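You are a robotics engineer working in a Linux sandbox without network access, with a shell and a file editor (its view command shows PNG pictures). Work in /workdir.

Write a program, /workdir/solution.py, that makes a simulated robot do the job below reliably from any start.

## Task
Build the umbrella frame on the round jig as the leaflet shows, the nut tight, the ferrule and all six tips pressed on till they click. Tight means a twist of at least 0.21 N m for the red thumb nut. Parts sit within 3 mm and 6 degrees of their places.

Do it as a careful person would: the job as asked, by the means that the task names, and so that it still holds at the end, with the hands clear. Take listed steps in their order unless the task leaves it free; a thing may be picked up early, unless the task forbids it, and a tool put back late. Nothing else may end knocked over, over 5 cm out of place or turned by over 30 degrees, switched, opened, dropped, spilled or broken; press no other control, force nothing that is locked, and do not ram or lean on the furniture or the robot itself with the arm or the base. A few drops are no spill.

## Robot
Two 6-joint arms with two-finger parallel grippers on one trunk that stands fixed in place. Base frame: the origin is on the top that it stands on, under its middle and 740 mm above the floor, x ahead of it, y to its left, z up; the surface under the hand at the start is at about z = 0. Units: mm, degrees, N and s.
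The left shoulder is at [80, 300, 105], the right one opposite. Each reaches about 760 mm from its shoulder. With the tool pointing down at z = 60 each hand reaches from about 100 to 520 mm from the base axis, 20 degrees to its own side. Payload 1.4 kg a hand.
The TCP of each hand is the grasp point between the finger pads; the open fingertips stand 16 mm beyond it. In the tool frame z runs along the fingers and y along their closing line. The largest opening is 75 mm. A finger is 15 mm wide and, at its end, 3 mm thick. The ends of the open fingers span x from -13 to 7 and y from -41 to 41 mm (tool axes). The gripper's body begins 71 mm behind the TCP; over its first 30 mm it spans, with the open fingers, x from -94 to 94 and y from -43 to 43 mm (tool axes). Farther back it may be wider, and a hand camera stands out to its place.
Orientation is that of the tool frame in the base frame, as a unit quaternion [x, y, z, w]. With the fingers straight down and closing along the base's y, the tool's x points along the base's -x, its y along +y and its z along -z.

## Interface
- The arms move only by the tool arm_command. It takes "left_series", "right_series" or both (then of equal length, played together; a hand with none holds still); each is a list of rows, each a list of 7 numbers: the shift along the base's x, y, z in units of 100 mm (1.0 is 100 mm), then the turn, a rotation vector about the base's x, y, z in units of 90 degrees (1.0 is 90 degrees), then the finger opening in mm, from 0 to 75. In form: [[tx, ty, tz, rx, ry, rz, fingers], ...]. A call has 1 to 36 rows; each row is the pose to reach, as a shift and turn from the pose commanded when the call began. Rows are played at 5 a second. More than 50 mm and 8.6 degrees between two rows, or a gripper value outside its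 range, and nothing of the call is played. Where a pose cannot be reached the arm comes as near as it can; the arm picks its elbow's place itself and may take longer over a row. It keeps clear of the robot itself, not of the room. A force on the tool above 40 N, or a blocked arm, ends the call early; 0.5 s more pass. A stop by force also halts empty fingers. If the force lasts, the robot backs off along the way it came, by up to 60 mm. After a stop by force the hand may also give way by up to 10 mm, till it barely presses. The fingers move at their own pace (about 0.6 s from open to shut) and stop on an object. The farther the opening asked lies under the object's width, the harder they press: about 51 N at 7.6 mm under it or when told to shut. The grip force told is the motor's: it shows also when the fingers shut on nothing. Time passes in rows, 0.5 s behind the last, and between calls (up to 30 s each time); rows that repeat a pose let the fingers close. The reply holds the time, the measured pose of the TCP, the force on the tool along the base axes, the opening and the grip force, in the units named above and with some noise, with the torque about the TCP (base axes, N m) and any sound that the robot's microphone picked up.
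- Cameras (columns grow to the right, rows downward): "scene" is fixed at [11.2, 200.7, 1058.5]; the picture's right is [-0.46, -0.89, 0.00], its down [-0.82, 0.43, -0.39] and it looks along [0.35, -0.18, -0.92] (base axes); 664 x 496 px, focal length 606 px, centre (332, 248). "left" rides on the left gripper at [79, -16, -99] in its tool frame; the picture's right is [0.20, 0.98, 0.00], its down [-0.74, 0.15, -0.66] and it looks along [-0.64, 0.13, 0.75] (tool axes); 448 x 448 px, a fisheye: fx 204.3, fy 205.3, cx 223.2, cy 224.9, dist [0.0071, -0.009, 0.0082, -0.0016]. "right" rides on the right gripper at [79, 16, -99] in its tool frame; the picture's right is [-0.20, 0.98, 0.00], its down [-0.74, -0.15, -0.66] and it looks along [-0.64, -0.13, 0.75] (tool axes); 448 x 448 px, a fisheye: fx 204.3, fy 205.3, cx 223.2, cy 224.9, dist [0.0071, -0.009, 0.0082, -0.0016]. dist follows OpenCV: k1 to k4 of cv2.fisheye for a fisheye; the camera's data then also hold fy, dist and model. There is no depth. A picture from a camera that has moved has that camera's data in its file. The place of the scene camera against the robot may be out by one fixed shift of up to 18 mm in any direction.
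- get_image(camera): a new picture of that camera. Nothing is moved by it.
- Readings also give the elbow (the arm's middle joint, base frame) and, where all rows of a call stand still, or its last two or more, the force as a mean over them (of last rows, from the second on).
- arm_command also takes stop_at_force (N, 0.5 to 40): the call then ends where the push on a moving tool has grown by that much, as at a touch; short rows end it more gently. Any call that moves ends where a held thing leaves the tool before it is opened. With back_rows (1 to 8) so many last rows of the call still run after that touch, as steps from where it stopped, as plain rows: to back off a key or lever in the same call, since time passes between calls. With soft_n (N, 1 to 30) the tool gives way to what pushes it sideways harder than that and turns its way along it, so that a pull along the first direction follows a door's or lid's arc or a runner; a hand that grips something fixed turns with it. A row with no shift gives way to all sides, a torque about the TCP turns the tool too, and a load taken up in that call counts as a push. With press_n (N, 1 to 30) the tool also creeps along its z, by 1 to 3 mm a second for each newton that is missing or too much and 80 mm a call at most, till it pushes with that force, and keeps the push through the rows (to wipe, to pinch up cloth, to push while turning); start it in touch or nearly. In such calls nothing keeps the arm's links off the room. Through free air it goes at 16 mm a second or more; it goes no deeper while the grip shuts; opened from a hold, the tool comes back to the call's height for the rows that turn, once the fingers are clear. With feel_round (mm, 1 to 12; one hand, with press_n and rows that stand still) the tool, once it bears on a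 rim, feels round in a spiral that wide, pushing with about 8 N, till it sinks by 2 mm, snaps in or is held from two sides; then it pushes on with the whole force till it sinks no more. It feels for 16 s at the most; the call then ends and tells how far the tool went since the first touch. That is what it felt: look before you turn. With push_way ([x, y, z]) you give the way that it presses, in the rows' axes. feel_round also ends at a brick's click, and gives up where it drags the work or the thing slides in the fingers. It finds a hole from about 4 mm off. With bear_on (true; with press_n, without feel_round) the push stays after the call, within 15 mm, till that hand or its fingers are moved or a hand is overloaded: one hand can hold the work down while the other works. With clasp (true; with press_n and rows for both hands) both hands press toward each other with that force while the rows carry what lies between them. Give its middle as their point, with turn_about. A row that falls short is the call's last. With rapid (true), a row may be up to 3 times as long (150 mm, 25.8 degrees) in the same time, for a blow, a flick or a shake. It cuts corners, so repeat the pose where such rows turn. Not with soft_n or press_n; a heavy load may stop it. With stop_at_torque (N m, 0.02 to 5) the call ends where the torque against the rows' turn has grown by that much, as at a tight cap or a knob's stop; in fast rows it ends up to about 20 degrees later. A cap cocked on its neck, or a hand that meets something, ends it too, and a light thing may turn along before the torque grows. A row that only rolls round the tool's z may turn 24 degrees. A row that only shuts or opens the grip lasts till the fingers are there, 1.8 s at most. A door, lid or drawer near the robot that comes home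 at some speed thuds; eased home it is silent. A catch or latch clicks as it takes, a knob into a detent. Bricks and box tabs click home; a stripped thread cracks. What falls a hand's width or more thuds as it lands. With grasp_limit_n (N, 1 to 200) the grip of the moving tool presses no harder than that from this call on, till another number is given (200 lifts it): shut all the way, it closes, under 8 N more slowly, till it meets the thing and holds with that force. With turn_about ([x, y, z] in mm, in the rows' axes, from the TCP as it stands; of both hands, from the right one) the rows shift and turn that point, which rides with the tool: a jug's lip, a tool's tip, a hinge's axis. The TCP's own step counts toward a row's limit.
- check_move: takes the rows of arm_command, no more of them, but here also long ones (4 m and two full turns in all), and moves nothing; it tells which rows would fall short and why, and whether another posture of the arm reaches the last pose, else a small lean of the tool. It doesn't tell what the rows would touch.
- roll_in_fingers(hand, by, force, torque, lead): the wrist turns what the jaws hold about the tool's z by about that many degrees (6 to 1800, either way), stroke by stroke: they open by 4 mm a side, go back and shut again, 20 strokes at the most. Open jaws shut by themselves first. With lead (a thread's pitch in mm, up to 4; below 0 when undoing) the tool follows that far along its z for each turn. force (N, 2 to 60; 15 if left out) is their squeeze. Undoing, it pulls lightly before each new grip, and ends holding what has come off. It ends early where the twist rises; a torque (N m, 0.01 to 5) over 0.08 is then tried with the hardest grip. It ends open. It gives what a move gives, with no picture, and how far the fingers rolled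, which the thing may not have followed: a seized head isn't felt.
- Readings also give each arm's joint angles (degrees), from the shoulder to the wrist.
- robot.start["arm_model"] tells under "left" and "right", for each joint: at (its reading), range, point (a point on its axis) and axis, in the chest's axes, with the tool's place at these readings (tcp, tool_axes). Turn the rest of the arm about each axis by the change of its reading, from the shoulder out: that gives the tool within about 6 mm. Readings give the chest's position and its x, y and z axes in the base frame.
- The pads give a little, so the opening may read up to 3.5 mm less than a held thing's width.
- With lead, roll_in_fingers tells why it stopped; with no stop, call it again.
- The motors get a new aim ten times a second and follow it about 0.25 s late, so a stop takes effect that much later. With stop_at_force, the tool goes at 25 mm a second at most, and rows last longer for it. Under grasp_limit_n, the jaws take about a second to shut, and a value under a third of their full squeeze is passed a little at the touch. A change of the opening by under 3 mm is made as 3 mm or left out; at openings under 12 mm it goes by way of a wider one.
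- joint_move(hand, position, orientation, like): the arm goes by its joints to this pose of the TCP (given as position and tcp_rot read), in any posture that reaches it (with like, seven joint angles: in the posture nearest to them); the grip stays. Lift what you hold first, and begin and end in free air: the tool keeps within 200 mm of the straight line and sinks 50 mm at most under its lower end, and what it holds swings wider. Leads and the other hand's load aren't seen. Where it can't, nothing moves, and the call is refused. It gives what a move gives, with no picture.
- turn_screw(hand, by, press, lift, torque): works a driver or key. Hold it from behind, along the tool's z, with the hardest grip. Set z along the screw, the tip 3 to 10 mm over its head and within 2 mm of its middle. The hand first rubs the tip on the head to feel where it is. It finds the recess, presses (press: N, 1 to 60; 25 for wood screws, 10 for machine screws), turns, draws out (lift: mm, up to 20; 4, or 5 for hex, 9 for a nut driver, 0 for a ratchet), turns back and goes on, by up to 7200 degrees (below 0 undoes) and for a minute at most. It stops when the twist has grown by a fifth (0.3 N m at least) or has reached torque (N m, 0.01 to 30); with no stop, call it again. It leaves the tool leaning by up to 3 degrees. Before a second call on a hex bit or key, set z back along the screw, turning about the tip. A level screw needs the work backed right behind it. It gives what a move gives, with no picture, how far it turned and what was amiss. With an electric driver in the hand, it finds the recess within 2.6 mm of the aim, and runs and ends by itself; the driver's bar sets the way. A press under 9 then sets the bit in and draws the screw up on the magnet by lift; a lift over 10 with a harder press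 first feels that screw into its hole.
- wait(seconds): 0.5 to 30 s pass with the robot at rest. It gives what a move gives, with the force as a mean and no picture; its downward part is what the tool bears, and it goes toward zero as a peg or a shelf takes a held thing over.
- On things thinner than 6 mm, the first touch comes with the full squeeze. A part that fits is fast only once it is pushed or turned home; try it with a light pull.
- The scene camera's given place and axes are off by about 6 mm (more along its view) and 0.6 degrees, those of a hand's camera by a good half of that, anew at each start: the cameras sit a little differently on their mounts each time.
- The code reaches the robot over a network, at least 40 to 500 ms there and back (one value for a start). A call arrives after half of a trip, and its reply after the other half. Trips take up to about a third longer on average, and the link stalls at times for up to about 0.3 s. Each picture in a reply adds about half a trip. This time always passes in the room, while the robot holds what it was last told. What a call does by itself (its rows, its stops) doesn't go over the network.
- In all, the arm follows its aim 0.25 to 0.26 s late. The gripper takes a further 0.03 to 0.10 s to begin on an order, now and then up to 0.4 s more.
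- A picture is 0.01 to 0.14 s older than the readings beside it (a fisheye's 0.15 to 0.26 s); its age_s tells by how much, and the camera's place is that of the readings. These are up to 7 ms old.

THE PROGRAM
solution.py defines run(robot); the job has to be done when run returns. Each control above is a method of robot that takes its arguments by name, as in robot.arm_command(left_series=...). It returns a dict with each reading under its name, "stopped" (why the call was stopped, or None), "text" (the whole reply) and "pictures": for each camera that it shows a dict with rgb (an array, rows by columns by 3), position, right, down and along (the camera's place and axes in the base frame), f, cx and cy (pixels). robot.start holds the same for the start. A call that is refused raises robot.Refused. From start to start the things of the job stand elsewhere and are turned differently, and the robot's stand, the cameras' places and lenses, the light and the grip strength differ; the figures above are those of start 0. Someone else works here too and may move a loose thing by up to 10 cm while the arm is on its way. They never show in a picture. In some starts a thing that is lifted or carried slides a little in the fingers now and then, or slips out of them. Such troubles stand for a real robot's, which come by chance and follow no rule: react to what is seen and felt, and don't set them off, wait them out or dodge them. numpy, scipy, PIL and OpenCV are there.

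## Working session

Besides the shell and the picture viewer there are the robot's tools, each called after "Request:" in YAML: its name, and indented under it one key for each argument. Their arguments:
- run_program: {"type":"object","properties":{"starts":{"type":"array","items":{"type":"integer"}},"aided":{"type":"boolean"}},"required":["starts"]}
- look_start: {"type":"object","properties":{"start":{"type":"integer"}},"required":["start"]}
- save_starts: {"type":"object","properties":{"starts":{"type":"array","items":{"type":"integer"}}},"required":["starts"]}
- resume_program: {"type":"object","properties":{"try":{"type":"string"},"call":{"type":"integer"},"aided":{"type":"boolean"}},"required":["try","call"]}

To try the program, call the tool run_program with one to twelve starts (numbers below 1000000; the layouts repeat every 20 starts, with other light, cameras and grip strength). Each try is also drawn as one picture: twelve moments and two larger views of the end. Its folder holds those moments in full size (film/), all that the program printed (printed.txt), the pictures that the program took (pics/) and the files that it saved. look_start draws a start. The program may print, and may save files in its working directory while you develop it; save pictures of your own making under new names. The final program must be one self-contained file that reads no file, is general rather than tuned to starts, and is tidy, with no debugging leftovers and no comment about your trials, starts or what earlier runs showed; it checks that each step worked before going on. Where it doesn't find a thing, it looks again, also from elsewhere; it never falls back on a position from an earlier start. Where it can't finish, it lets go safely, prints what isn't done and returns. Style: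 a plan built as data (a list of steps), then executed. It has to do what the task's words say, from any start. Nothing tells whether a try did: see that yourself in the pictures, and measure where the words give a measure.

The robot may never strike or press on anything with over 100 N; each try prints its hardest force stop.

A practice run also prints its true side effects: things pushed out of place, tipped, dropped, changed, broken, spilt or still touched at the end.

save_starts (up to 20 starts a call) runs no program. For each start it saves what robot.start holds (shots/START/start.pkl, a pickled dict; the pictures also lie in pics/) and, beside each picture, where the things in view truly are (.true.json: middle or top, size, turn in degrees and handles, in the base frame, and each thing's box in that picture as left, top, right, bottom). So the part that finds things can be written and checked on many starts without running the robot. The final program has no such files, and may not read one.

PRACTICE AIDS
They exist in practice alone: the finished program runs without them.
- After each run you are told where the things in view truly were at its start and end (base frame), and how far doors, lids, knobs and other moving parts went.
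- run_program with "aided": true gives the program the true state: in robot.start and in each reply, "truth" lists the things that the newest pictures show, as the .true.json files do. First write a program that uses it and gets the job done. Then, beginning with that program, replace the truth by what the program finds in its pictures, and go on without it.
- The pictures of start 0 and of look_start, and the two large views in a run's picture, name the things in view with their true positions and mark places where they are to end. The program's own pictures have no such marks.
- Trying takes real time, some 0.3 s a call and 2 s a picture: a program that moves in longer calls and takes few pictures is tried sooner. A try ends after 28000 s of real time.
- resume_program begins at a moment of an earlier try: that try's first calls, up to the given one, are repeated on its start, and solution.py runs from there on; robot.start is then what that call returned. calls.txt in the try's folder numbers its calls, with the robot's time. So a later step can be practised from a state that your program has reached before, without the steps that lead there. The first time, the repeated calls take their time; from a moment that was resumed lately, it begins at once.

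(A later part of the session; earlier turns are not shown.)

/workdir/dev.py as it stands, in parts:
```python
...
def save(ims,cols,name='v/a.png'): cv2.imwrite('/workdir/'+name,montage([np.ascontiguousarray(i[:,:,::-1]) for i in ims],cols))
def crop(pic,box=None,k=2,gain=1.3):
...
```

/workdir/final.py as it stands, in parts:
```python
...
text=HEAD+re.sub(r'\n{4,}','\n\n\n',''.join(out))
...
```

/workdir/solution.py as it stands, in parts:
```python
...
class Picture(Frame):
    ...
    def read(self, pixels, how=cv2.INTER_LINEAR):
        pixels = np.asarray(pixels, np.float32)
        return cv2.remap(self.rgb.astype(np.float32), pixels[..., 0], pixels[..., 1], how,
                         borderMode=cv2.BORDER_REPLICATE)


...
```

Request:
run_program:
  starts: [166,167,168,169,170,171,172,193,174,175,176,177]

```text
start 166: the program ran to its end; ended at 1762 s after 904 calls; force stops 0; side effects: none; picture: runs/063_start166/film.png
truly, at the start (base frame, mm): umbrella shaft middle [378.0, 367.0, 81.0], turned -80.0 degrees; black runner middle [424.0, 449.0, 16.0], turned -42.0 degrees; cream spacer middle [195.0, 182.0, 10.0], turned -30.0 degrees; white crown middle [121.0, 174.0, 8.0], turned -106.0 degrees; black rib middle [254.0, -286.0, 20.0], turned 91.0 degrees; black rib middle [292.0, -289.0, 20.0], turned 91.0 degrees; black rib middle [330.0, -291.0, 20.0], turned 91.0 degrees; black rib middle [368.0, -284.0, 20.0], turned 91.0 degrees; black rib middle [406.0, -286.0, 20.0], turned 91.0 degrees; black rib middle [444.0, -288.0, 20.0], turned 91.0 degrees; black cover middle [270.0, 227.0, 4.0], turned -159.0 degrees; blue washer middle [460.0, 46.0, 4.0], turned -160.0 degrees; yellow tip middle [387.0, 323.0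, 16.0], turned -80.0 degrees; yellow tip middle [393.0, 291.0, 16.0], turned -80.0 degrees; yellow tip middle [399.0, 258.0, 16.0], turned -80.0 degrees; yellow tip middle [405.0, 226.0, 16.0], turned -80.0 degrees
truly, at the end (base frame, mm): black runner middle [360.0, -49.0, 62.0], turned -119.0 degrees; cream spacer middle [361.0, -49.0, 88.0], turned -81.0 degrees; white crown middle [360.0, -50.0, 106.0], turned 89.0 degrees; black rib middle [290.0, -8.0, 109.0], turned 169.0 degrees; black rib middle [432.0, -9.0, 109.0], turned 43.0 degrees; black rib middle [289.0, -91.0, 109.0], turned 105.0 degrees; black rib middle [361.0, -132.0, 109.0], turned 171.0 degrees; black rib middle [360.0, 33.0, 109.0], turned 99.0 degrees; black rib middle [431.0, -91.0, 109.0], turned -48.0 degrees; black cover middle [360.0, -50.0, 118.0], turned 167.0 degrees; blue washer middle [360.0, -50.0, 126.0], turned -162.0 degrees; yellow tip middle [490.0, 24.0, 109.0], turned -60.0 degrees; yellow tip middle [360.0, 99.0, 109.0], turned 0.0 degrees; yellow tip middle [232.0, 25.0, 109.0], turned 60.0 degrees; yellow tip middle [232.0, -124.0, 109.0], turned 120.0 degrees; yellow tip middle [361.0, -198.0, 109.0], turned -179.0 degrees
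crown: the right arm was stopped: row 2 (row 2: the arm would meet the robot's body; short by 4.0 mm and 0.0 degrees)
The umbrella frame is built.

start 167: the program ran to its end; ended at 1641 s after 855 calls; force stops 0; side effects: none; picture: runs/063_start167/film.png
truly, at the start (base frame, mm): umbrella shaft middle [454.0, 326.0, 81.0], turned -91.0 degrees; black runner middle [614.0, 314.0, 16.0], turned -87.0 degrees; cream spacer middle [366.0, 81.0, 10.0], turned -85.0 degrees; white crown middle [228.0, 137.0, 8.0], turned -34.0 degrees; black rib middle [269.0, -308.0, 20.0], turned 89.0 degrees; black rib middle [307.0, -311.0, 20.0], turned 89.0 degrees; black rib middle [345.0, -315.0, 20.0], turned 89.0 degrees; black rib middle [383.0, -309.0, 20.0], turned 89.0 degrees; black rib middle [421.0, -313.0, 20.0], turned 89.0 degrees; black rib middle [459.0, -316.0, 20.0], turned 89.0 degrees; black cover middle [312.0, 328.0, 4.0], turned -117.0 degrees; blue washer middle [192.0, -137.0, 4.0], turned -168.0 degrees; yellow tip middle [455.0, 281.0, 16.0], turned -91.0 degrees; yellow tip middle [454.0, 248.0, 16.0], turned -91.0 degrees; yellow tip middle [453.0, 215.0, 16.0], turned -91.0 degrees; yellow tip middle [453.0, 182.0, 16.0], turned -91.0 degrees
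truly, at the end (base frame, mm): black runner middle [360.0, -50.0, 62.0], turned -145.0 degrees; cream spacer middle [360.0, -50.0, 88.0], turned -52.0 degrees; white crown middle [360.0, -50.0, 106.0], turned -31.0 degrees; black rib middle [431.0, -9.0, 109.0], turned 37.0 degrees; black rib middle [289.0, -9.0, 109.0], turned 163.0 degrees; black rib middle [360.0, 32.0, 109.0], turned 103.0 degrees; black rib middle [289.0, -91.0, 109.0], turned -157.0 degrees; black rib middle [359.0, -132.0, 109.0], turned -104.0 degrees; black rib middle [431.0, -91.0, 109.0], turned -40.0 degrees; black cover middle [360.0, -50.0, 118.0], turned -170.0 degrees; blue washer middle [359.0, -50.0, 126.0], turned 130.0 degrees; yellow tip middle [359.0, 99.0, 109.0], turned 1.0 degrees; yellow tip middle [232.0, 24.0, 109.0], turned 60.0 degrees; yellow tip middle [231.0, -125.0, 109.0], turned 120.0 degrees; yellow tip middle [358.0, -199.0, 109.0], turned -180.0 degrees; yellow tip middle [490.0, -124.0, 109.0], turned -119.0 degrees
The umbrella frame is built.

start 168: the program ran to its end; ended at 1682 s after 870 calls; force stops 0; side effects: none; picture: runs/063_start168/film.png
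truly, at the start (base frame, mm): umbrella shaft middle [436.0, 387.0, 81.0], turned -98.0 degrees; black runner middle [173.0, 245.0, 16.0], turned 6.0 degrees; cream spacer middle [345.0, 274.0, 10.0], turned -59.0 degrees; white crown middle [194.0, 73.0, 8.0], turned 48.0 degrees; black rib middle [292.0, -410.0, 20.0], turned 121.0 degrees; black rib middle [326.0, -393.0, 20.0], turned 121.0 degrees; black rib middle [360.0, -376.0, 20.0], turned 121.0 degrees; black rib middle [390.0, -351.0, 20.0], turned 121.0 degrees; black rib middle [424.0, -334.0, 20.0], turned 121.0 degrees; black rib middle [458.0, -317.0, 20.0], turned 121.0 degrees; black cover middle [448.0, 82.0, 4.0], turned 76.0 degrees; blue washer middle [632.0, 252.0, 4.0], turned 115.0 degrees; yellow tip middle [431.0, 342.0, 16.0], turned -98.0 degrees; yellow tip middle [426.0, 309.0, 16.0], turned -98.0 degrees; yellow tip middle [422.0, 277.0, 16.0], turned -98.0 degrees; yellow tip middle [418.0, 244.0, 16.0], turned -98.0 degrees
truly, at the end (base frame, mm): black runner middle [360.0, -49.0, 62.0], turned -53.0 degrees; cream spacer middle [360.0, -50.0, 88.0], turned -123.0 degrees; white crown middle [360.0, -50.0, 106.0], turned 29.0 degrees; black rib middle [431.0, -9.0, 109.0], turned 9.0 degrees; black rib middle [360.0, 33.0, 109.0], turned 74.0 degrees; black rib middle [289.0, -8.0, 109.0], turned 124.0 degrees; black rib middle [289.0, -91.0, 109.0], turned -133.0 degrees; black rib middle [361.0, -131.0, 109.0], turned 44.0 degrees; black rib middle [431.0, -90.0, 109.0], turned 119.0 degrees; black cover middle [360.0, -49.0, 118.0], turned 91.0 degrees; blue washer middle [360.0, -49.0, 126.0], turned 118.0 degrees; yellow tip middle [489.0, -123.0, 109.0], turned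 -116.0 degrees; yellow tip middle [231.0, -124.0, 109.0], turned 120.0 degrees; yellow tip middle [359.0, 99.0, 109.0], turned 0.0 degrees; yellow tip middle [489.0, 25.0, 109.0], turned -60.0 degrees; yellow tip middle [231.0, 25.0, 109.0], turned 61.0 degrees
The umbrella frame is built.

start 169: the program ran to its end; ended at 1649 s after 803 calls; force stops 0; side effects: none; picture: runs/063_start169/film.png
truly, at the start (base frame, mm): umbrella shaft middle [450.0, 328.0, 81.0], turned -90.0 degrees; black runner middle [168.0, -178.0, 16.0], turned 56.0 degrees; cream spacer middle [281.0, 242.0, 10.0], turned 117.0 degrees; white crown middle [151.0, 38.0, 8.0], turned 75.0 degrees; black rib middle [159.0, -440.0, 20.0], turned 106.0 degrees; black rib middle [196.0, -432.0, 20.0], turned 106.0 degrees; black rib middle [233.0, -425.0, 20.0], turned 106.0 degrees; black rib middle [268.0, -409.0, 20.0], turned 106.0 degrees; black rib middle [306.0, -402.0, 20.0], turned 106.0 degrees; black rib middle [343.0, -394.0, 20.0], turned 106.0 degrees; black cover middle [349.0, 229.0, 4.0], turned -129.0 degrees; blue washer middle [226.0, 167.0, 4.0], turned -110.0 degrees; yellow tip middle [451.0, 283.0, 16.0], turned -90.0 degrees; yellow tip middle [451.0, 250.0, 16.0], turned -90.0 degrees; yellow tip middle [451.0, 217.0, 16.0], turned -90.0 degrees; yellow tip middle [451.0, 184.0, 16.0], turned -90.0 degrees
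truly, at the end (base frame, mm): black runner middle [310.0, -99.0, 62.0], turned 73.0 degrees; cream spacer middle [310.0, -100.0, 88.0], turned 73.0 degrees; white crown middle [309.0, -99.0, 106.0], turned 29.0 degrees; black rib middle [309.0, -181.0, 109.0], turned 85.0 degrees; black rib middle [380.0, -59.0, 109.0], turned -94.0 degrees; black rib middle [311.0, -17.0, 109.0], turned 95.0 degrees; black rib middle [238.0, -58.0, 109.0], turned 158.0 degrees; black rib middle [380.0, -140.0, 109.0], turned 152.0 degrees; black rib middle [238.0, -140.0, 109.0], turned -138.0 degrees; black cover middle [310.0, -99.0, 118.0], turned -174.0 degrees; blue washer middle [309.0, -99.0, 126.0], turned -111.0 degrees; yellow tip middle [439.0, -27.0, 109.0], turned -61.0 degrees; yellow tip middle [312.0, 50.0, 109.0], turned -2.0 degrees; yellow tip middle [180.0, -24.0, 109.0], turned 61.0 degrees; yellow tip middle [180.0, -173.0, 109.0], turned 120.0 degrees; yellow tip middle [310.0, -247.0, 109.0], turned -179.0 degrees
The umbrella frame is built.

start 170: the program ran to its end; ended at 1825 s after 949 calls; force stops 0; side effects: none; picture: runs/063_start170/film.png
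truly, at the start (base frame, mm): umbrella shaft middle [372.0, 376.0, 81.0], turned -79.0 degrees; black runner middle [396.0, 78.0, 16.0], turned 26.0 degrees; cream spacer middle [453.0, -65.0, 10.0], turned 118.0 degrees; white crown middle [191.0, 363.0, 8.0], turned -92.0 degrees; black rib middle [218.0, -340.0, 20.0], turned 119.0 degrees; black rib middle [253.0, -324.0, 20.0], turned 119.0 degrees; black rib middle [287.0, -309.0, 20.0], turned 119.0 degrees; black rib middle [318.0, -285.0, 20.0], turned 119.0 degrees; black rib middle [352.0, -269.0, 20.0], turned 119.0 degrees; black rib middle [387.0, -254.0, 20.0], turned 119.0 degrees; black cover middle [192.0, 95.0, 4.0], turned 16.0 degrees; blue washer middle [47.0, 78.0, 4.0], turned 26.0 degrees; yellow tip middle [381.0, 332.0, 16.0], turned -79.0 degrees; yellow tip middle [387.0, 299.0, 16.0], turned -79.0 degrees; yellow tip middle [394.0, 267.0, 16.0], turned -79.0 degrees; yellow tip middle [400.0, 235.0, 16.0], turned -79.0 degrees
truly, at the end (base frame, mm): black runner middle [310.0, -50.0, 62.0], turned 13.0 degrees; white crown middle [310.0, -50.0, 106.0], turned -90.0 degrees; black rib middle [380.0, -9.0, 109.0], turned 14.0 degrees; black rib middle [309.0, 33.0, 109.0], turned 105.0 degrees; black rib middle [238.0, -9.0, 109.0], turned 153.0 degrees; black rib middle [310.0, -131.0, 109.0], turned -123.0 degrees; black rib middle [380.0, -91.0, 109.0], turned -180.0 degrees; black rib middle [239.0, -91.0, 109.0], turned -138.0 degrees; black cover middle [310.0, -50.0, 118.0], turned 30.0 degrees; blue washer middle [309.0, -50.0, 126.0], turned 103.0 degrees; yellow tip middle [438.0, 24.0, 109.0], turned -60.0 degrees; yellow tip middle [309.0, 100.0, 109.0], turned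 0.0 degrees; yellow tip middle [180.0, 25.0, 109.0], turned 60.0 degrees; yellow tip middle [181.0, -125.0, 109.0], turned 120.0 degrees; yellow tip middle [311.0, -198.0, 109.0], turned -180.0 degrees; yellow tip middle [437.0, -125.0, 109.0], turned -115.0 degrees
spacer: the spacer is not where it was seen
The umbrella frame is built.

start 171: the program ran to its end; ended at 1786 s after 797 calls; force stops 0; side effects: none; picture: runs/063_start171/film.png
truly, at the start (base frame, mm): umbrella shaft middle [361.0, 350.0, 81.0], turned -85.0 degrees; black runner middle [463.0, -9.0, 16.0], turned -24.0 degrees; cream spacer middle [386.0, 51.0, 10.0], turned 24.0 degrees; white crown middle [462.0, 110.0, 8.0], turned -2.0 degrees; black rib middle [283.0, -338.0, 20.0], turned 85.0 degrees; black rib middle [321.0, -344.0, 20.0], turned 85.0 degrees; black rib middle [359.0, -351.0, 20.0], turned 85.0 degrees; black rib middle [397.0, -348.0, 20.0], turned 85.0 degrees; black rib middle [434.0, -354.0, 20.0], turned 85.0 degrees; black rib middle [472.0, -361.0, 20.0], turned 85.0 degrees; black cover middle [139.0, -137.0, 4.0], turned 157.0 degrees; blue washer middle [286.0, 203.0, 4.0], turned -28.0 degrees; yellow tip middle [366.0, 305.0, 16.0], turned -85.0 degrees; yellow tip middle [369.0, 272.0, 16.0], turned -85.0 degrees; yellow tip middle [372.0, 239.0, 16.0], turned -85.0 degrees; yellow tip middle [374.0, 206.0, 16.0], turned -85.0 degrees
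truly, at the end (base frame, mm): black runner middle [360.0, -100.0, 62.0], turned 1.0 degrees; cream spacer middle [359.0, -100.0, 88.0], turned 53.0 degrees; white crown middle [359.0, -99.0, 106.0], turned 29.0 degrees; black rib middle [430.0, -60.0, 109.0], turned -157.0 degrees; black rib middle [288.0, -58.0, 109.0], turned 162.0 degrees; black rib middle [288.0, -141.0, 109.0], turned 179.0 degrees; black rib middle [360.0, -17.0, 109.0], turned 108.0 degrees; black rib middle [360.0, -181.0, 109.0], turned 76.0 degrees; black rib middle [430.0, -140.0, 109.0], turned 168.0 degrees; black cover middle [360.0, -99.0, 118.0], turned 154.0 degrees; blue washer middle [359.0, -99.0, 126.0], turned -61.0 degrees; yellow tip middle [489.0, -27.0, 109.0], turned -61.0 degrees; yellow tip middle [231.0, -175.0, 109.0], turned 121.0 degrees; yellow tip middle [361.0, -248.0, 109.0], turned -180.0 degrees; yellow tip middle [488.0, -174.0, 109.0], turned -120.0 degrees; yellow tip middle [231.0, -24.0, 109.0], turned 60.0 degrees
The umbrella frame is built.

start 172: the program ran to its end; ended at 1717 s after 884 calls; force stops 0; side effects: none; picture: runs/063_start172/film.png
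truly, at the start (base frame, mm): umbrella shaft middle [405.0, 315.0, 81.0], turned -97.0 degrees; black runner middle [204.0, -19.0, 16.0], turned -97.0 degrees; cream spacer middle [224.0, 180.0, 10.0], turned 168.0 degrees; white crown middle [458.0, 454.0, 8.0], turned 104.0 degrees; black rib middle [212.0, -204.0, 20.0], turned 75.0 degrees; black rib middle [248.0, -216.0, 20.0], turned 75.0 degrees; black rib middle [284.0, -229.0, 20.0], turned 75.0 degrees; black rib middle [322.0, -233.0, 20.0], turned 75.0 degrees; black rib middle [358.0, -245.0, 20.0], turned 75.0 degrees; black rib middle [394.0, -258.0, 20.0], turned 75.0 degrees; black cover middle [590.0, 237.0, 4.0], turned 71.0 degrees; blue washer middle [305.0, 200.0, 4.0], turned -131.0 degrees; yellow tip middle [401.0, 270.0, 16.0], turned -97.0 degrees; yellow tip middle [397.0, 238.0, 16.0], turned -97.0 degrees; yellow tip middle [393.0, 205.0, 16.0], turned -97.0 degrees; yellow tip middle [389.0, 172.0, 16.0], turned -97.0 degrees
truly, at the end (base frame, mm): umbrella shaft middle [360.0, -50.0, 85.0], turned -150.0 degrees; black runner middle [359.0, -49.0, 62.0], turned -124.0 degrees; cream spacer middle [359.0, -50.0, 88.0], turned -172.0 degrees; white crown middle [359.0, -50.0, 106.0], turned 29.0 degrees; black rib middle [431.0, -9.0, 109.0], turned -117.0 degrees; black rib middle [360.0, 33.0, 109.0], turned 82.0 degrees; black rib middle [288.0, -90.0, 109.0], turned -139.0 degrees; black rib middle [360.0, -131.0, 109.0], turned 57.0 degrees; black rib middle [430.0, -91.0, 109.0], turned 145.0 degrees; black rib middle [289.0, -7.0, 109.0], turned 145.0 degrees; black cover middle [359.0, -50.0, 118.0], turned 27.0 degrees; blue washer middle [359.0, -50.0, 126.0],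 turned -159.0 degrees; yellow tip middle [359.0, 99.0, 109.0], turned 0.0 degrees; yellow tip middle [489.0, 23.0, 109.0], turned -61.0 degrees; yellow tip middle [230.0, -123.0, 109.0], turned 120.0 degrees; yellow tip middle [361.0, -198.0, 109.0], turned -179.0 degrees
The umbrella frame is built.

start 193: the program ran to its end; ended at 1677 s after 838 calls; force stops 0; side effects: none; picture: runs/063_start193/film.png
truly, at the start (base frame, mm): umbrella shaft middle [478.0, 363.0, 81.0], turned -95.0 degrees; black runner middle [429.0, 66.0, 16.0], turned -73.0 degrees; cream spacer middle [253.0, 117.0, 10.0], turned -75.0 degrees; white crown middle [630.0, 206.0, 8.0], turned 85.0 degrees; black rib middle [291.0, -249.0, 20.0], turned 92.0 degrees; black rib middle [329.0, -251.0, 20.0], turned 92.0 degrees; black rib middle [367.0, -252.0, 20.0], turned 92.0 degrees; black rib middle [405.0, -245.0, 20.0], turned 92.0 degrees; black rib middle [443.0, -247.0, 20.0], turned 92.0 degrees; black rib middle [481.0, -249.0, 20.0], turned 92.0 degrees; black cover middle [317.0, 195.0, 4.0], turned 76.0 degrees; blue washer middle [375.0, 407.0, 4.0], turned 83.0 degrees; yellow tip middle [476.0, 318.0, 16.0], turned -94.0 degrees; yellow tip middle [474.0, 285.0, 16.0], turned -94.0 degrees; yellow tip middle [472.0, 252.0, 16.0], turned -94.0 degrees; yellow tip middle [469.0, 219.0, 16.0], turned -94.0 degrees
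truly, at the end (base frame, mm): black runner middle [360.0, -50.0, 62.0], turned -57.0 degrees; white crown middle [360.0, -49.0, 106.0], turned 30.0 degrees; black rib middle [289.0, -8.0, 109.0], turned 169.0 degrees; black rib middle [360.0, -131.0, 109.0], turned 147.0 degrees; black rib middle [431.0, -91.0, 109.0], turned -45.0 degrees; black rib middle [361.0, 33.0, 109.0], turned 97.0 degrees; black rib middle [289.0, -90.0, 109.0], turned 14.0 degrees; black rib middle [432.0, -9.0, 109.0], turned 29.0 degrees; black cover middle [360.0, -49.0, 118.0], turned 59.0 degrees; blue washer middle [360.0, -49.0, 126.0], turned 22.0 degrees; yellow tip middle [231.0, 25.0, 109.0], turned 61.0 degrees; yellow tip middle [361.0, 100.0, 109.0], turned 0.0 degrees; yellow tip middle [490.0, 24.0, 109.0], turned -61.0 degrees; yellow tip middle [231.0, -122.0, 109.0], turned 119.0 degrees; yellow tip middle [358.0, -198.0, 109.0], turned 179.0 degrees; yellow tip middle [488.0, -125.0, 109.0], turned -121.0 degrees
The umbrella frame is built.

start 174: the program ran to its end; ended at 1982 s after 844 calls; force stops 0; side effects: none; picture: runs/063_start174/film.png
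truly, at the start (base frame, mm): umbrella shaft middle [454.0, 277.0, 81.0], turned -89.0 degrees; black runner middle [112.0, 146.0, 16.0], turned -175.0 degrees; cream spacer middle [348.0, 256.0, 10.0], turned 91.0 degrees; white crown middle [338.0, 178.0, 8.0], turned -172.0 degrees; black rib middle [225.0, -385.0, 20.0], turned 113.0 degrees; black rib middle [261.0, -373.0, 20.0], turned 113.0 degrees; black rib middle [297.0, -360.0, 20.0], turned 113.0 degrees; black rib middle [330.0, -340.0, 20.0], turned 113.0 degrees; black rib middle [366.0, -328.0, 20.0], turned 113.0 degrees; black rib middle [402.0, -315.0, 20.0], turned 113.0 degrees; black cover middle [468.0, 403.0, 4.0], turned 21.0 degrees; blue washer middle [197.0, -94.0, 4.0], turned 81.0 degrees; yellow tip middle [456.0, 232.0, 16.0], turned -89.0 degrees; yellow tip middle [457.0, 199.0, 16.0], turned -89.0 degrees; yellow tip middle [457.0, 166.0, 16.0], turned -89.0 degrees; yellow tip middle [458.0, 133.0, 16.0], turned -89.0 degrees
truly, at the end (base frame, mm): black runner middle [360.0, -50.0, 62.0], turned 110.0 degrees; cream spacer middle [359.0, -50.0, 88.0], turned 49.0 degrees; white crown middle [360.0, -50.0, 106.0], turned 149.0 degrees; black rib middle [431.0, -10.0, 109.0], turned 7.0 degrees; black rib middle [360.0, 32.0, 109.0], turned 80.0 degrees; black rib middle [289.0, -8.0, 109.0], turned 159.0 degrees; black rib middle [360.0, -131.0, 109.0], turned -53.0 degrees; black rib middle [430.0, -91.0, 109.0], turned -85.0 degrees; black rib middle [288.0, -90.0, 109.0], turned -137.0 degrees; black cover middle [360.0, -50.0, 118.0], turned -40.0 degrees; blue washer middle [360.0, -49.0, 126.0], turned 79.0 degrees; yellow tip middle [231.0, 26.0, 109.0], turned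 59.0 degrees; yellow tip middle [230.0, -123.0, 109.0], turned 120.0 degrees; yellow tip middle [360.0, -198.0, 109.0], turned -170.0 degrees; yellow tip middle [487.0, -125.0, 109.0], turned -120.0 degrees; yellow tip middle [489.0, 22.0, 109.0], turned -61.0 degrees
The umbrella frame is built.

start 175: the program ran to its end; ended at 1804 s after 919 calls; force stops 0; side effects: none; picture: runs/063_start175/film.png
truly, at the start (base frame, mm): umbrella shaft middle [450.0, 295.0, 81.0], turned -90.0 degrees; black runner middle [284.0, 265.0, 16.0], turned -115.0 degrees; cream spacer middle [219.0, -106.0, 10.0], turned -125.0 degrees; white crown middle [288.0, 77.0, 8.0], turned -113.0 degrees; black rib middle [210.0, -385.0, 20.0], turned 88.0 degrees; black rib middle [248.0, -389.0, 20.0], turned 88.0 degrees; black rib middle [285.0, -393.0, 20.0], turned 88.0 degrees; black rib middle [324.0, -389.0, 20.0], turned 88.0 degrees; black rib middle [362.0, -393.0, 20.0], turned 88.0 degrees; black rib middle [399.0, -397.0, 20.0], turned 88.0 degrees; black cover middle [181.0, 124.0, 4.0], turned 106.0 degrees; blue washer middle [535.0, 242.0, 4.0], turned -71.0 degrees; yellow tip middle [451.0, 250.0, 16.0], turned -90.0 degrees; yellow tip middle [451.0, 217.0, 16.0], turned -90.0 degrees; yellow tip middle [451.0, 184.0, 16.0], turned -90.0 degrees; yellow tip middle [451.0, 151.0, 16.0], turned -90.0 degrees
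truly, at the end (base frame, mm): black runner middle [360.0, -100.0, 62.0], turned -175.0 degrees; cream spacer middle [361.0, -100.0, 88.0], turned -126.0 degrees; white crown middle [360.0, -100.0, 106.0], turned -91.0 degrees; black rib middle [431.0, -59.0, 109.0], turned 40.0 degrees; black rib middle [361.0, -18.0, 109.0], turned 105.0 degrees; black rib middle [289.0, -59.0, 109.0], turned 164.0 degrees; black rib middle [289.0, -141.0, 109.0], turned -162.0 degrees; black rib middle [360.0, -182.0, 109.0], turned -106.0 degrees; black rib middle [431.0, -141.0, 109.0], turned -42.0 degrees; black cover middle [360.0, -100.0, 118.0], turned 62.0 degrees; blue washer middle [360.0, -100.0, 126.0], turned -162.0 degrees; yellow tip middle [489.0, -26.0, 109.0], turned -60.0 degrees; yellow tip middle [231.0, -26.0, 109.0], turned 60.0 degrees; yellow tip middle [231.0, -174.0, 109.0], turned 120.0 degrees; yellow tip middle [360.0, -248.0, 109.0], turned -180.0 degrees; yellow tip middle [489.0, -174.0, 109.0], turned -116.0 degrees
The umbrella frame is built.

start 176: the program ran to its end; ended at 1816 s after 784 calls; force stops 0; side effects: none; picture: runs/063_start176/film.png
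truly, at the start (base frame, mm): umbrella shaft middle [421.0, 209.0, 81.0], turned -90.0 degrees; black runner middle [316.0, 175.0, 16.0], turned -92.0 degrees; cream spacer middle [213.0, 218.0, 10.0], turned -129.0 degrees; white crown middle [125.0, -31.0, 8.0], turned 11.0 degrees; black rib middle [162.0, -438.0, 20.0], turned 89.0 degrees; black rib middle [200.0, -442.0, 20.0], turned 89.0 degrees; black rib middle [238.0, -445.0, 20.0], turned 89.0 degrees; black rib middle [276.0, -440.0, 20.0], turned 89.0 degrees; black rib middle [314.0, -443.0, 20.0], turned 89.0 degrees; black rib middle [352.0, -447.0, 20.0], turned 89.0 degrees; black cover middle [572.0, 146.0, 4.0], turned 48.0 degrees; blue washer middle [406.0, 344.0, 4.0], turned 45.0 degrees; yellow tip middle [423.0, 164.0, 16.0], turned -90.0 degrees; yellow tip middle [423.0, 131.0, 16.0], turned -90.0 degrees; yellow tip middle [423.0, 98.0, 16.0], turned -90.0 degrees; yellow tip middle [423.0, 65.0, 16.0], turned -90.0 degrees
truly, at the end (base frame, mm): black runner middle [360.0, -150.0, 62.0], turned -136.0 degrees; cream spacer middle [361.0, -150.0, 88.0], turned -174.0 degrees; white crown middle [360.0, -150.0, 106.0], turned -91.0 degrees; black rib middle [431.0, -110.0, 109.0], turned 17.0 degrees; black rib middle [361.0, -67.0, 109.0], turned 81.0 degrees; black rib middle [289.0, -108.0, 109.0], turned 157.0 degrees; black rib middle [360.0, -231.0, 109.0], turned -84.0 degrees; black rib middle [430.0, -192.0, 109.0], turned -50.0 degrees; black rib middle [289.0, -191.0, 109.0], turned -133.0 degrees; black cover middle [361.0, -150.0, 118.0], turned 33.0 degrees; blue washer middle [361.0, -150.0, 126.0], turned -30.0 degrees; yellow tip middle [490.0, -77.0, 109.0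], turned -61.0 degrees; yellow tip middle [231.0, -224.0, 109.0], turned 120.0 degrees; yellow tip middle [360.0, -298.0, 109.0], turned -179.0 degrees; yellow tip middle [488.0, -226.0, 109.0], turned -120.0 degrees; yellow tip middle [232.0, -74.0, 109.0], turned 60.0 degrees
The umbrella frame is built.

start 177: the program ran to its end; ended at 1813 s after 866 calls; force stops 0; side effects: none; picture: runs/063_start177/film.png
truly, at the start (base frame, mm): umbrella shaft middle [453.0, 301.0, 81.0], turned -91.0 degrees; black runner middle [171.0, 285.0, 16.0], turned -97.0 degrees; cream spacer middle [373.0, 104.0, 10.0], turned 143.0 degrees; white crown middle [336.0, 212.0, 8.0], turned -157.0 degrees; black rib middle [263.0, -377.0, 20.0], turned 88.0 degrees; black rib middle [301.0, -382.0, 20.0], turned 88.0 degrees; black rib middle [338.0, -386.0, 20.0], turned 88.0 degrees; black rib middle [377.0, -382.0, 20.0], turned 88.0 degrees; black rib middle [415.0, -386.0, 20.0], turned 88.0 degrees; black rib middle [452.0, -391.0, 20.0], turned 88.0 degrees; black cover middle [221.0, 33.0, 4.0], turned 4.0 degrees; blue washer middle [101.0, 105.0, 4.0], turned 147.0 degrees; yellow tip middle [454.0, 256.0, 16.0], turned -91.0 degrees; yellow tip middle [453.0, 223.0, 16.0], turned -91.0 degrees; yellow tip middle [453.0, 190.0, 16.0], turned -91.0 degrees; yellow tip middle [452.0, 157.0, 16.0], turned -91.0 degrees
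truly, at the end (base frame, mm): black runner middle [360.0, -100.0, 62.0], turned 158.0 degrees; cream spacer middle [360.0, -100.0, 88.0], turned 127.0 degrees; white crown middle [360.0, -100.0, 106.0], turned 150.0 degrees; black rib middle [431.0, -59.0, 109.0], turned 41.0 degrees; black rib middle [361.0, -18.0, 109.0], turned 104.0 degrees; black rib middle [289.0, -59.0, 109.0], turned 165.0 degrees; black rib middle [289.0, -141.0, 109.0], turned -164.0 degrees; black rib middle [359.0, -182.0, 109.0], turned -105.0 degrees; black rib middle [431.0, -142.0, 109.0], turned -42.0 degrees; black cover middle [359.0, -100.0, 118.0], turned -44.0 degrees; blue washer middle [359.0, -100.0, 126.0], turned 70.0 degrees; yellow tip middle [489.0, -25.0, 109.0], turned -60.0 degrees; yellow tip middle [231.0, -26.0, 109.0], turned 60.0 degrees; yellow tip middle [232.0, -175.0, 109.0], turned 120.0 degrees; yellow tip middle [358.0, -249.0, 109.0], turned 179.0 degrees; yellow tip middle [489.0, -175.0, 109.0], turned -117.0 degrees
The umbrella frame is built.
```

```bash
cd /workdir && cmp solution.py old/final4.py && cmp solution.py runs/063_start174/solution.py; ls runs/063_start174/film | tail -5; ls runs/063_start174/pics | tail -4; rm -f v/a.png v/b.png; python3 - <<'E'
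import glob,json,re,numpy as np
from PIL import Image,ImageDraw
runs=sorted(glob.glob('runs/063_*'))
W=Image.new('RGB',(4*450,3*450))
for i,r in enumerate(runs):
    f=sorted(glob.glob(r+'/film/*.png'))
    f=[x for x in f if Image.open(x).size[0]>600][-1]
    im=Image.open(f).convert('RGB'); a=np.asarray(im).astype(int)
    g=(a[...,1]>a[...,0]*1.25)&(a[...,1]>a[...,2]*1.05)
    from scipy import ndimage as N
    l,n=N.label(N.binary_closing(g,iterations=4)); k=1+np.argmax(N.sum(g,l,range(1,n+1))); y,x=N.center_of_mass(l==k)
    c=im.crop((int(x)-115,int(y)-135,int(x)+115,int(y)+95)).resize((450,450),Image.LANCZOS)
    ImageDraw.Draw(c).text((4,4),r[-3:]+' '+f.split('/')[-1],fill=(255,0,0)); W.paste(c,(450*(i%4),450*(i//4)))
W.save('v/a.png')
E
```

```text
07_941s.png
08_1163s.png
09_1362s.png
10_1685s.png
11_1982s.png
900_right.json
900_right.png
908_right.json
908_right.png
```

View /workdir/v/a.png

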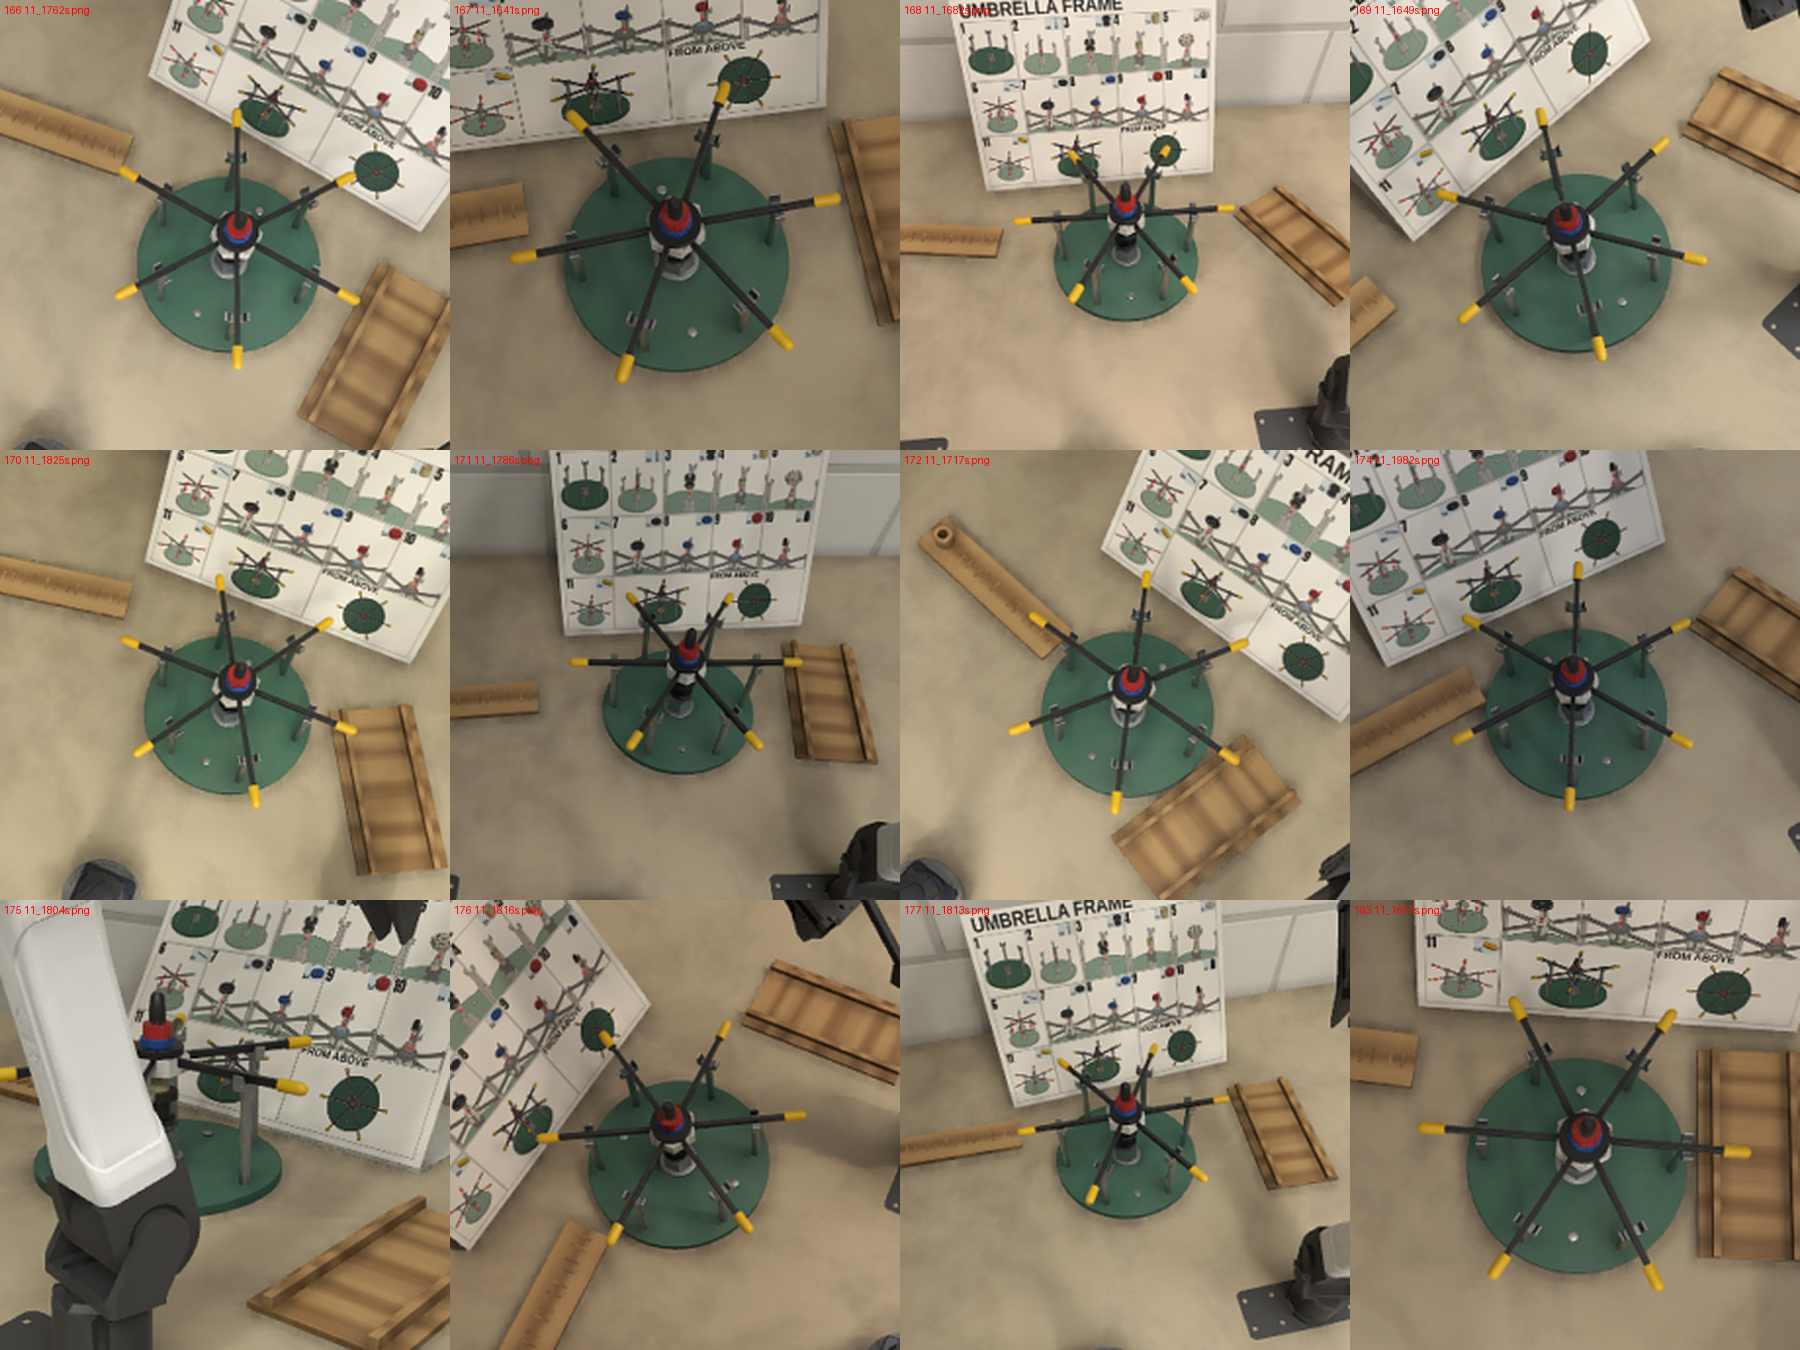

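```bash
cd /workdir && cmp solution.py old/final4.py && echo same && python3 -c "import ast;ast.parse(open('solution.py').read());print('parses')" && wc -l solution.py && grep -nE "open\(|np\.load|pickle|imwrite|imread|truth|savez|\.save\(" solution.py; grep -n "^import\|^from" solution.py
```

```text
same
parses
2479 solution.py
7:import collections
8:import copy
9:import functools
10:import itertools
11:import re
13:import cv2
14:import numpy as np
15:from scipy.optimize import least_squares
16:from scipy.spatial import ConvexHull
17:from scipy.spatial.transform import Rotation
```

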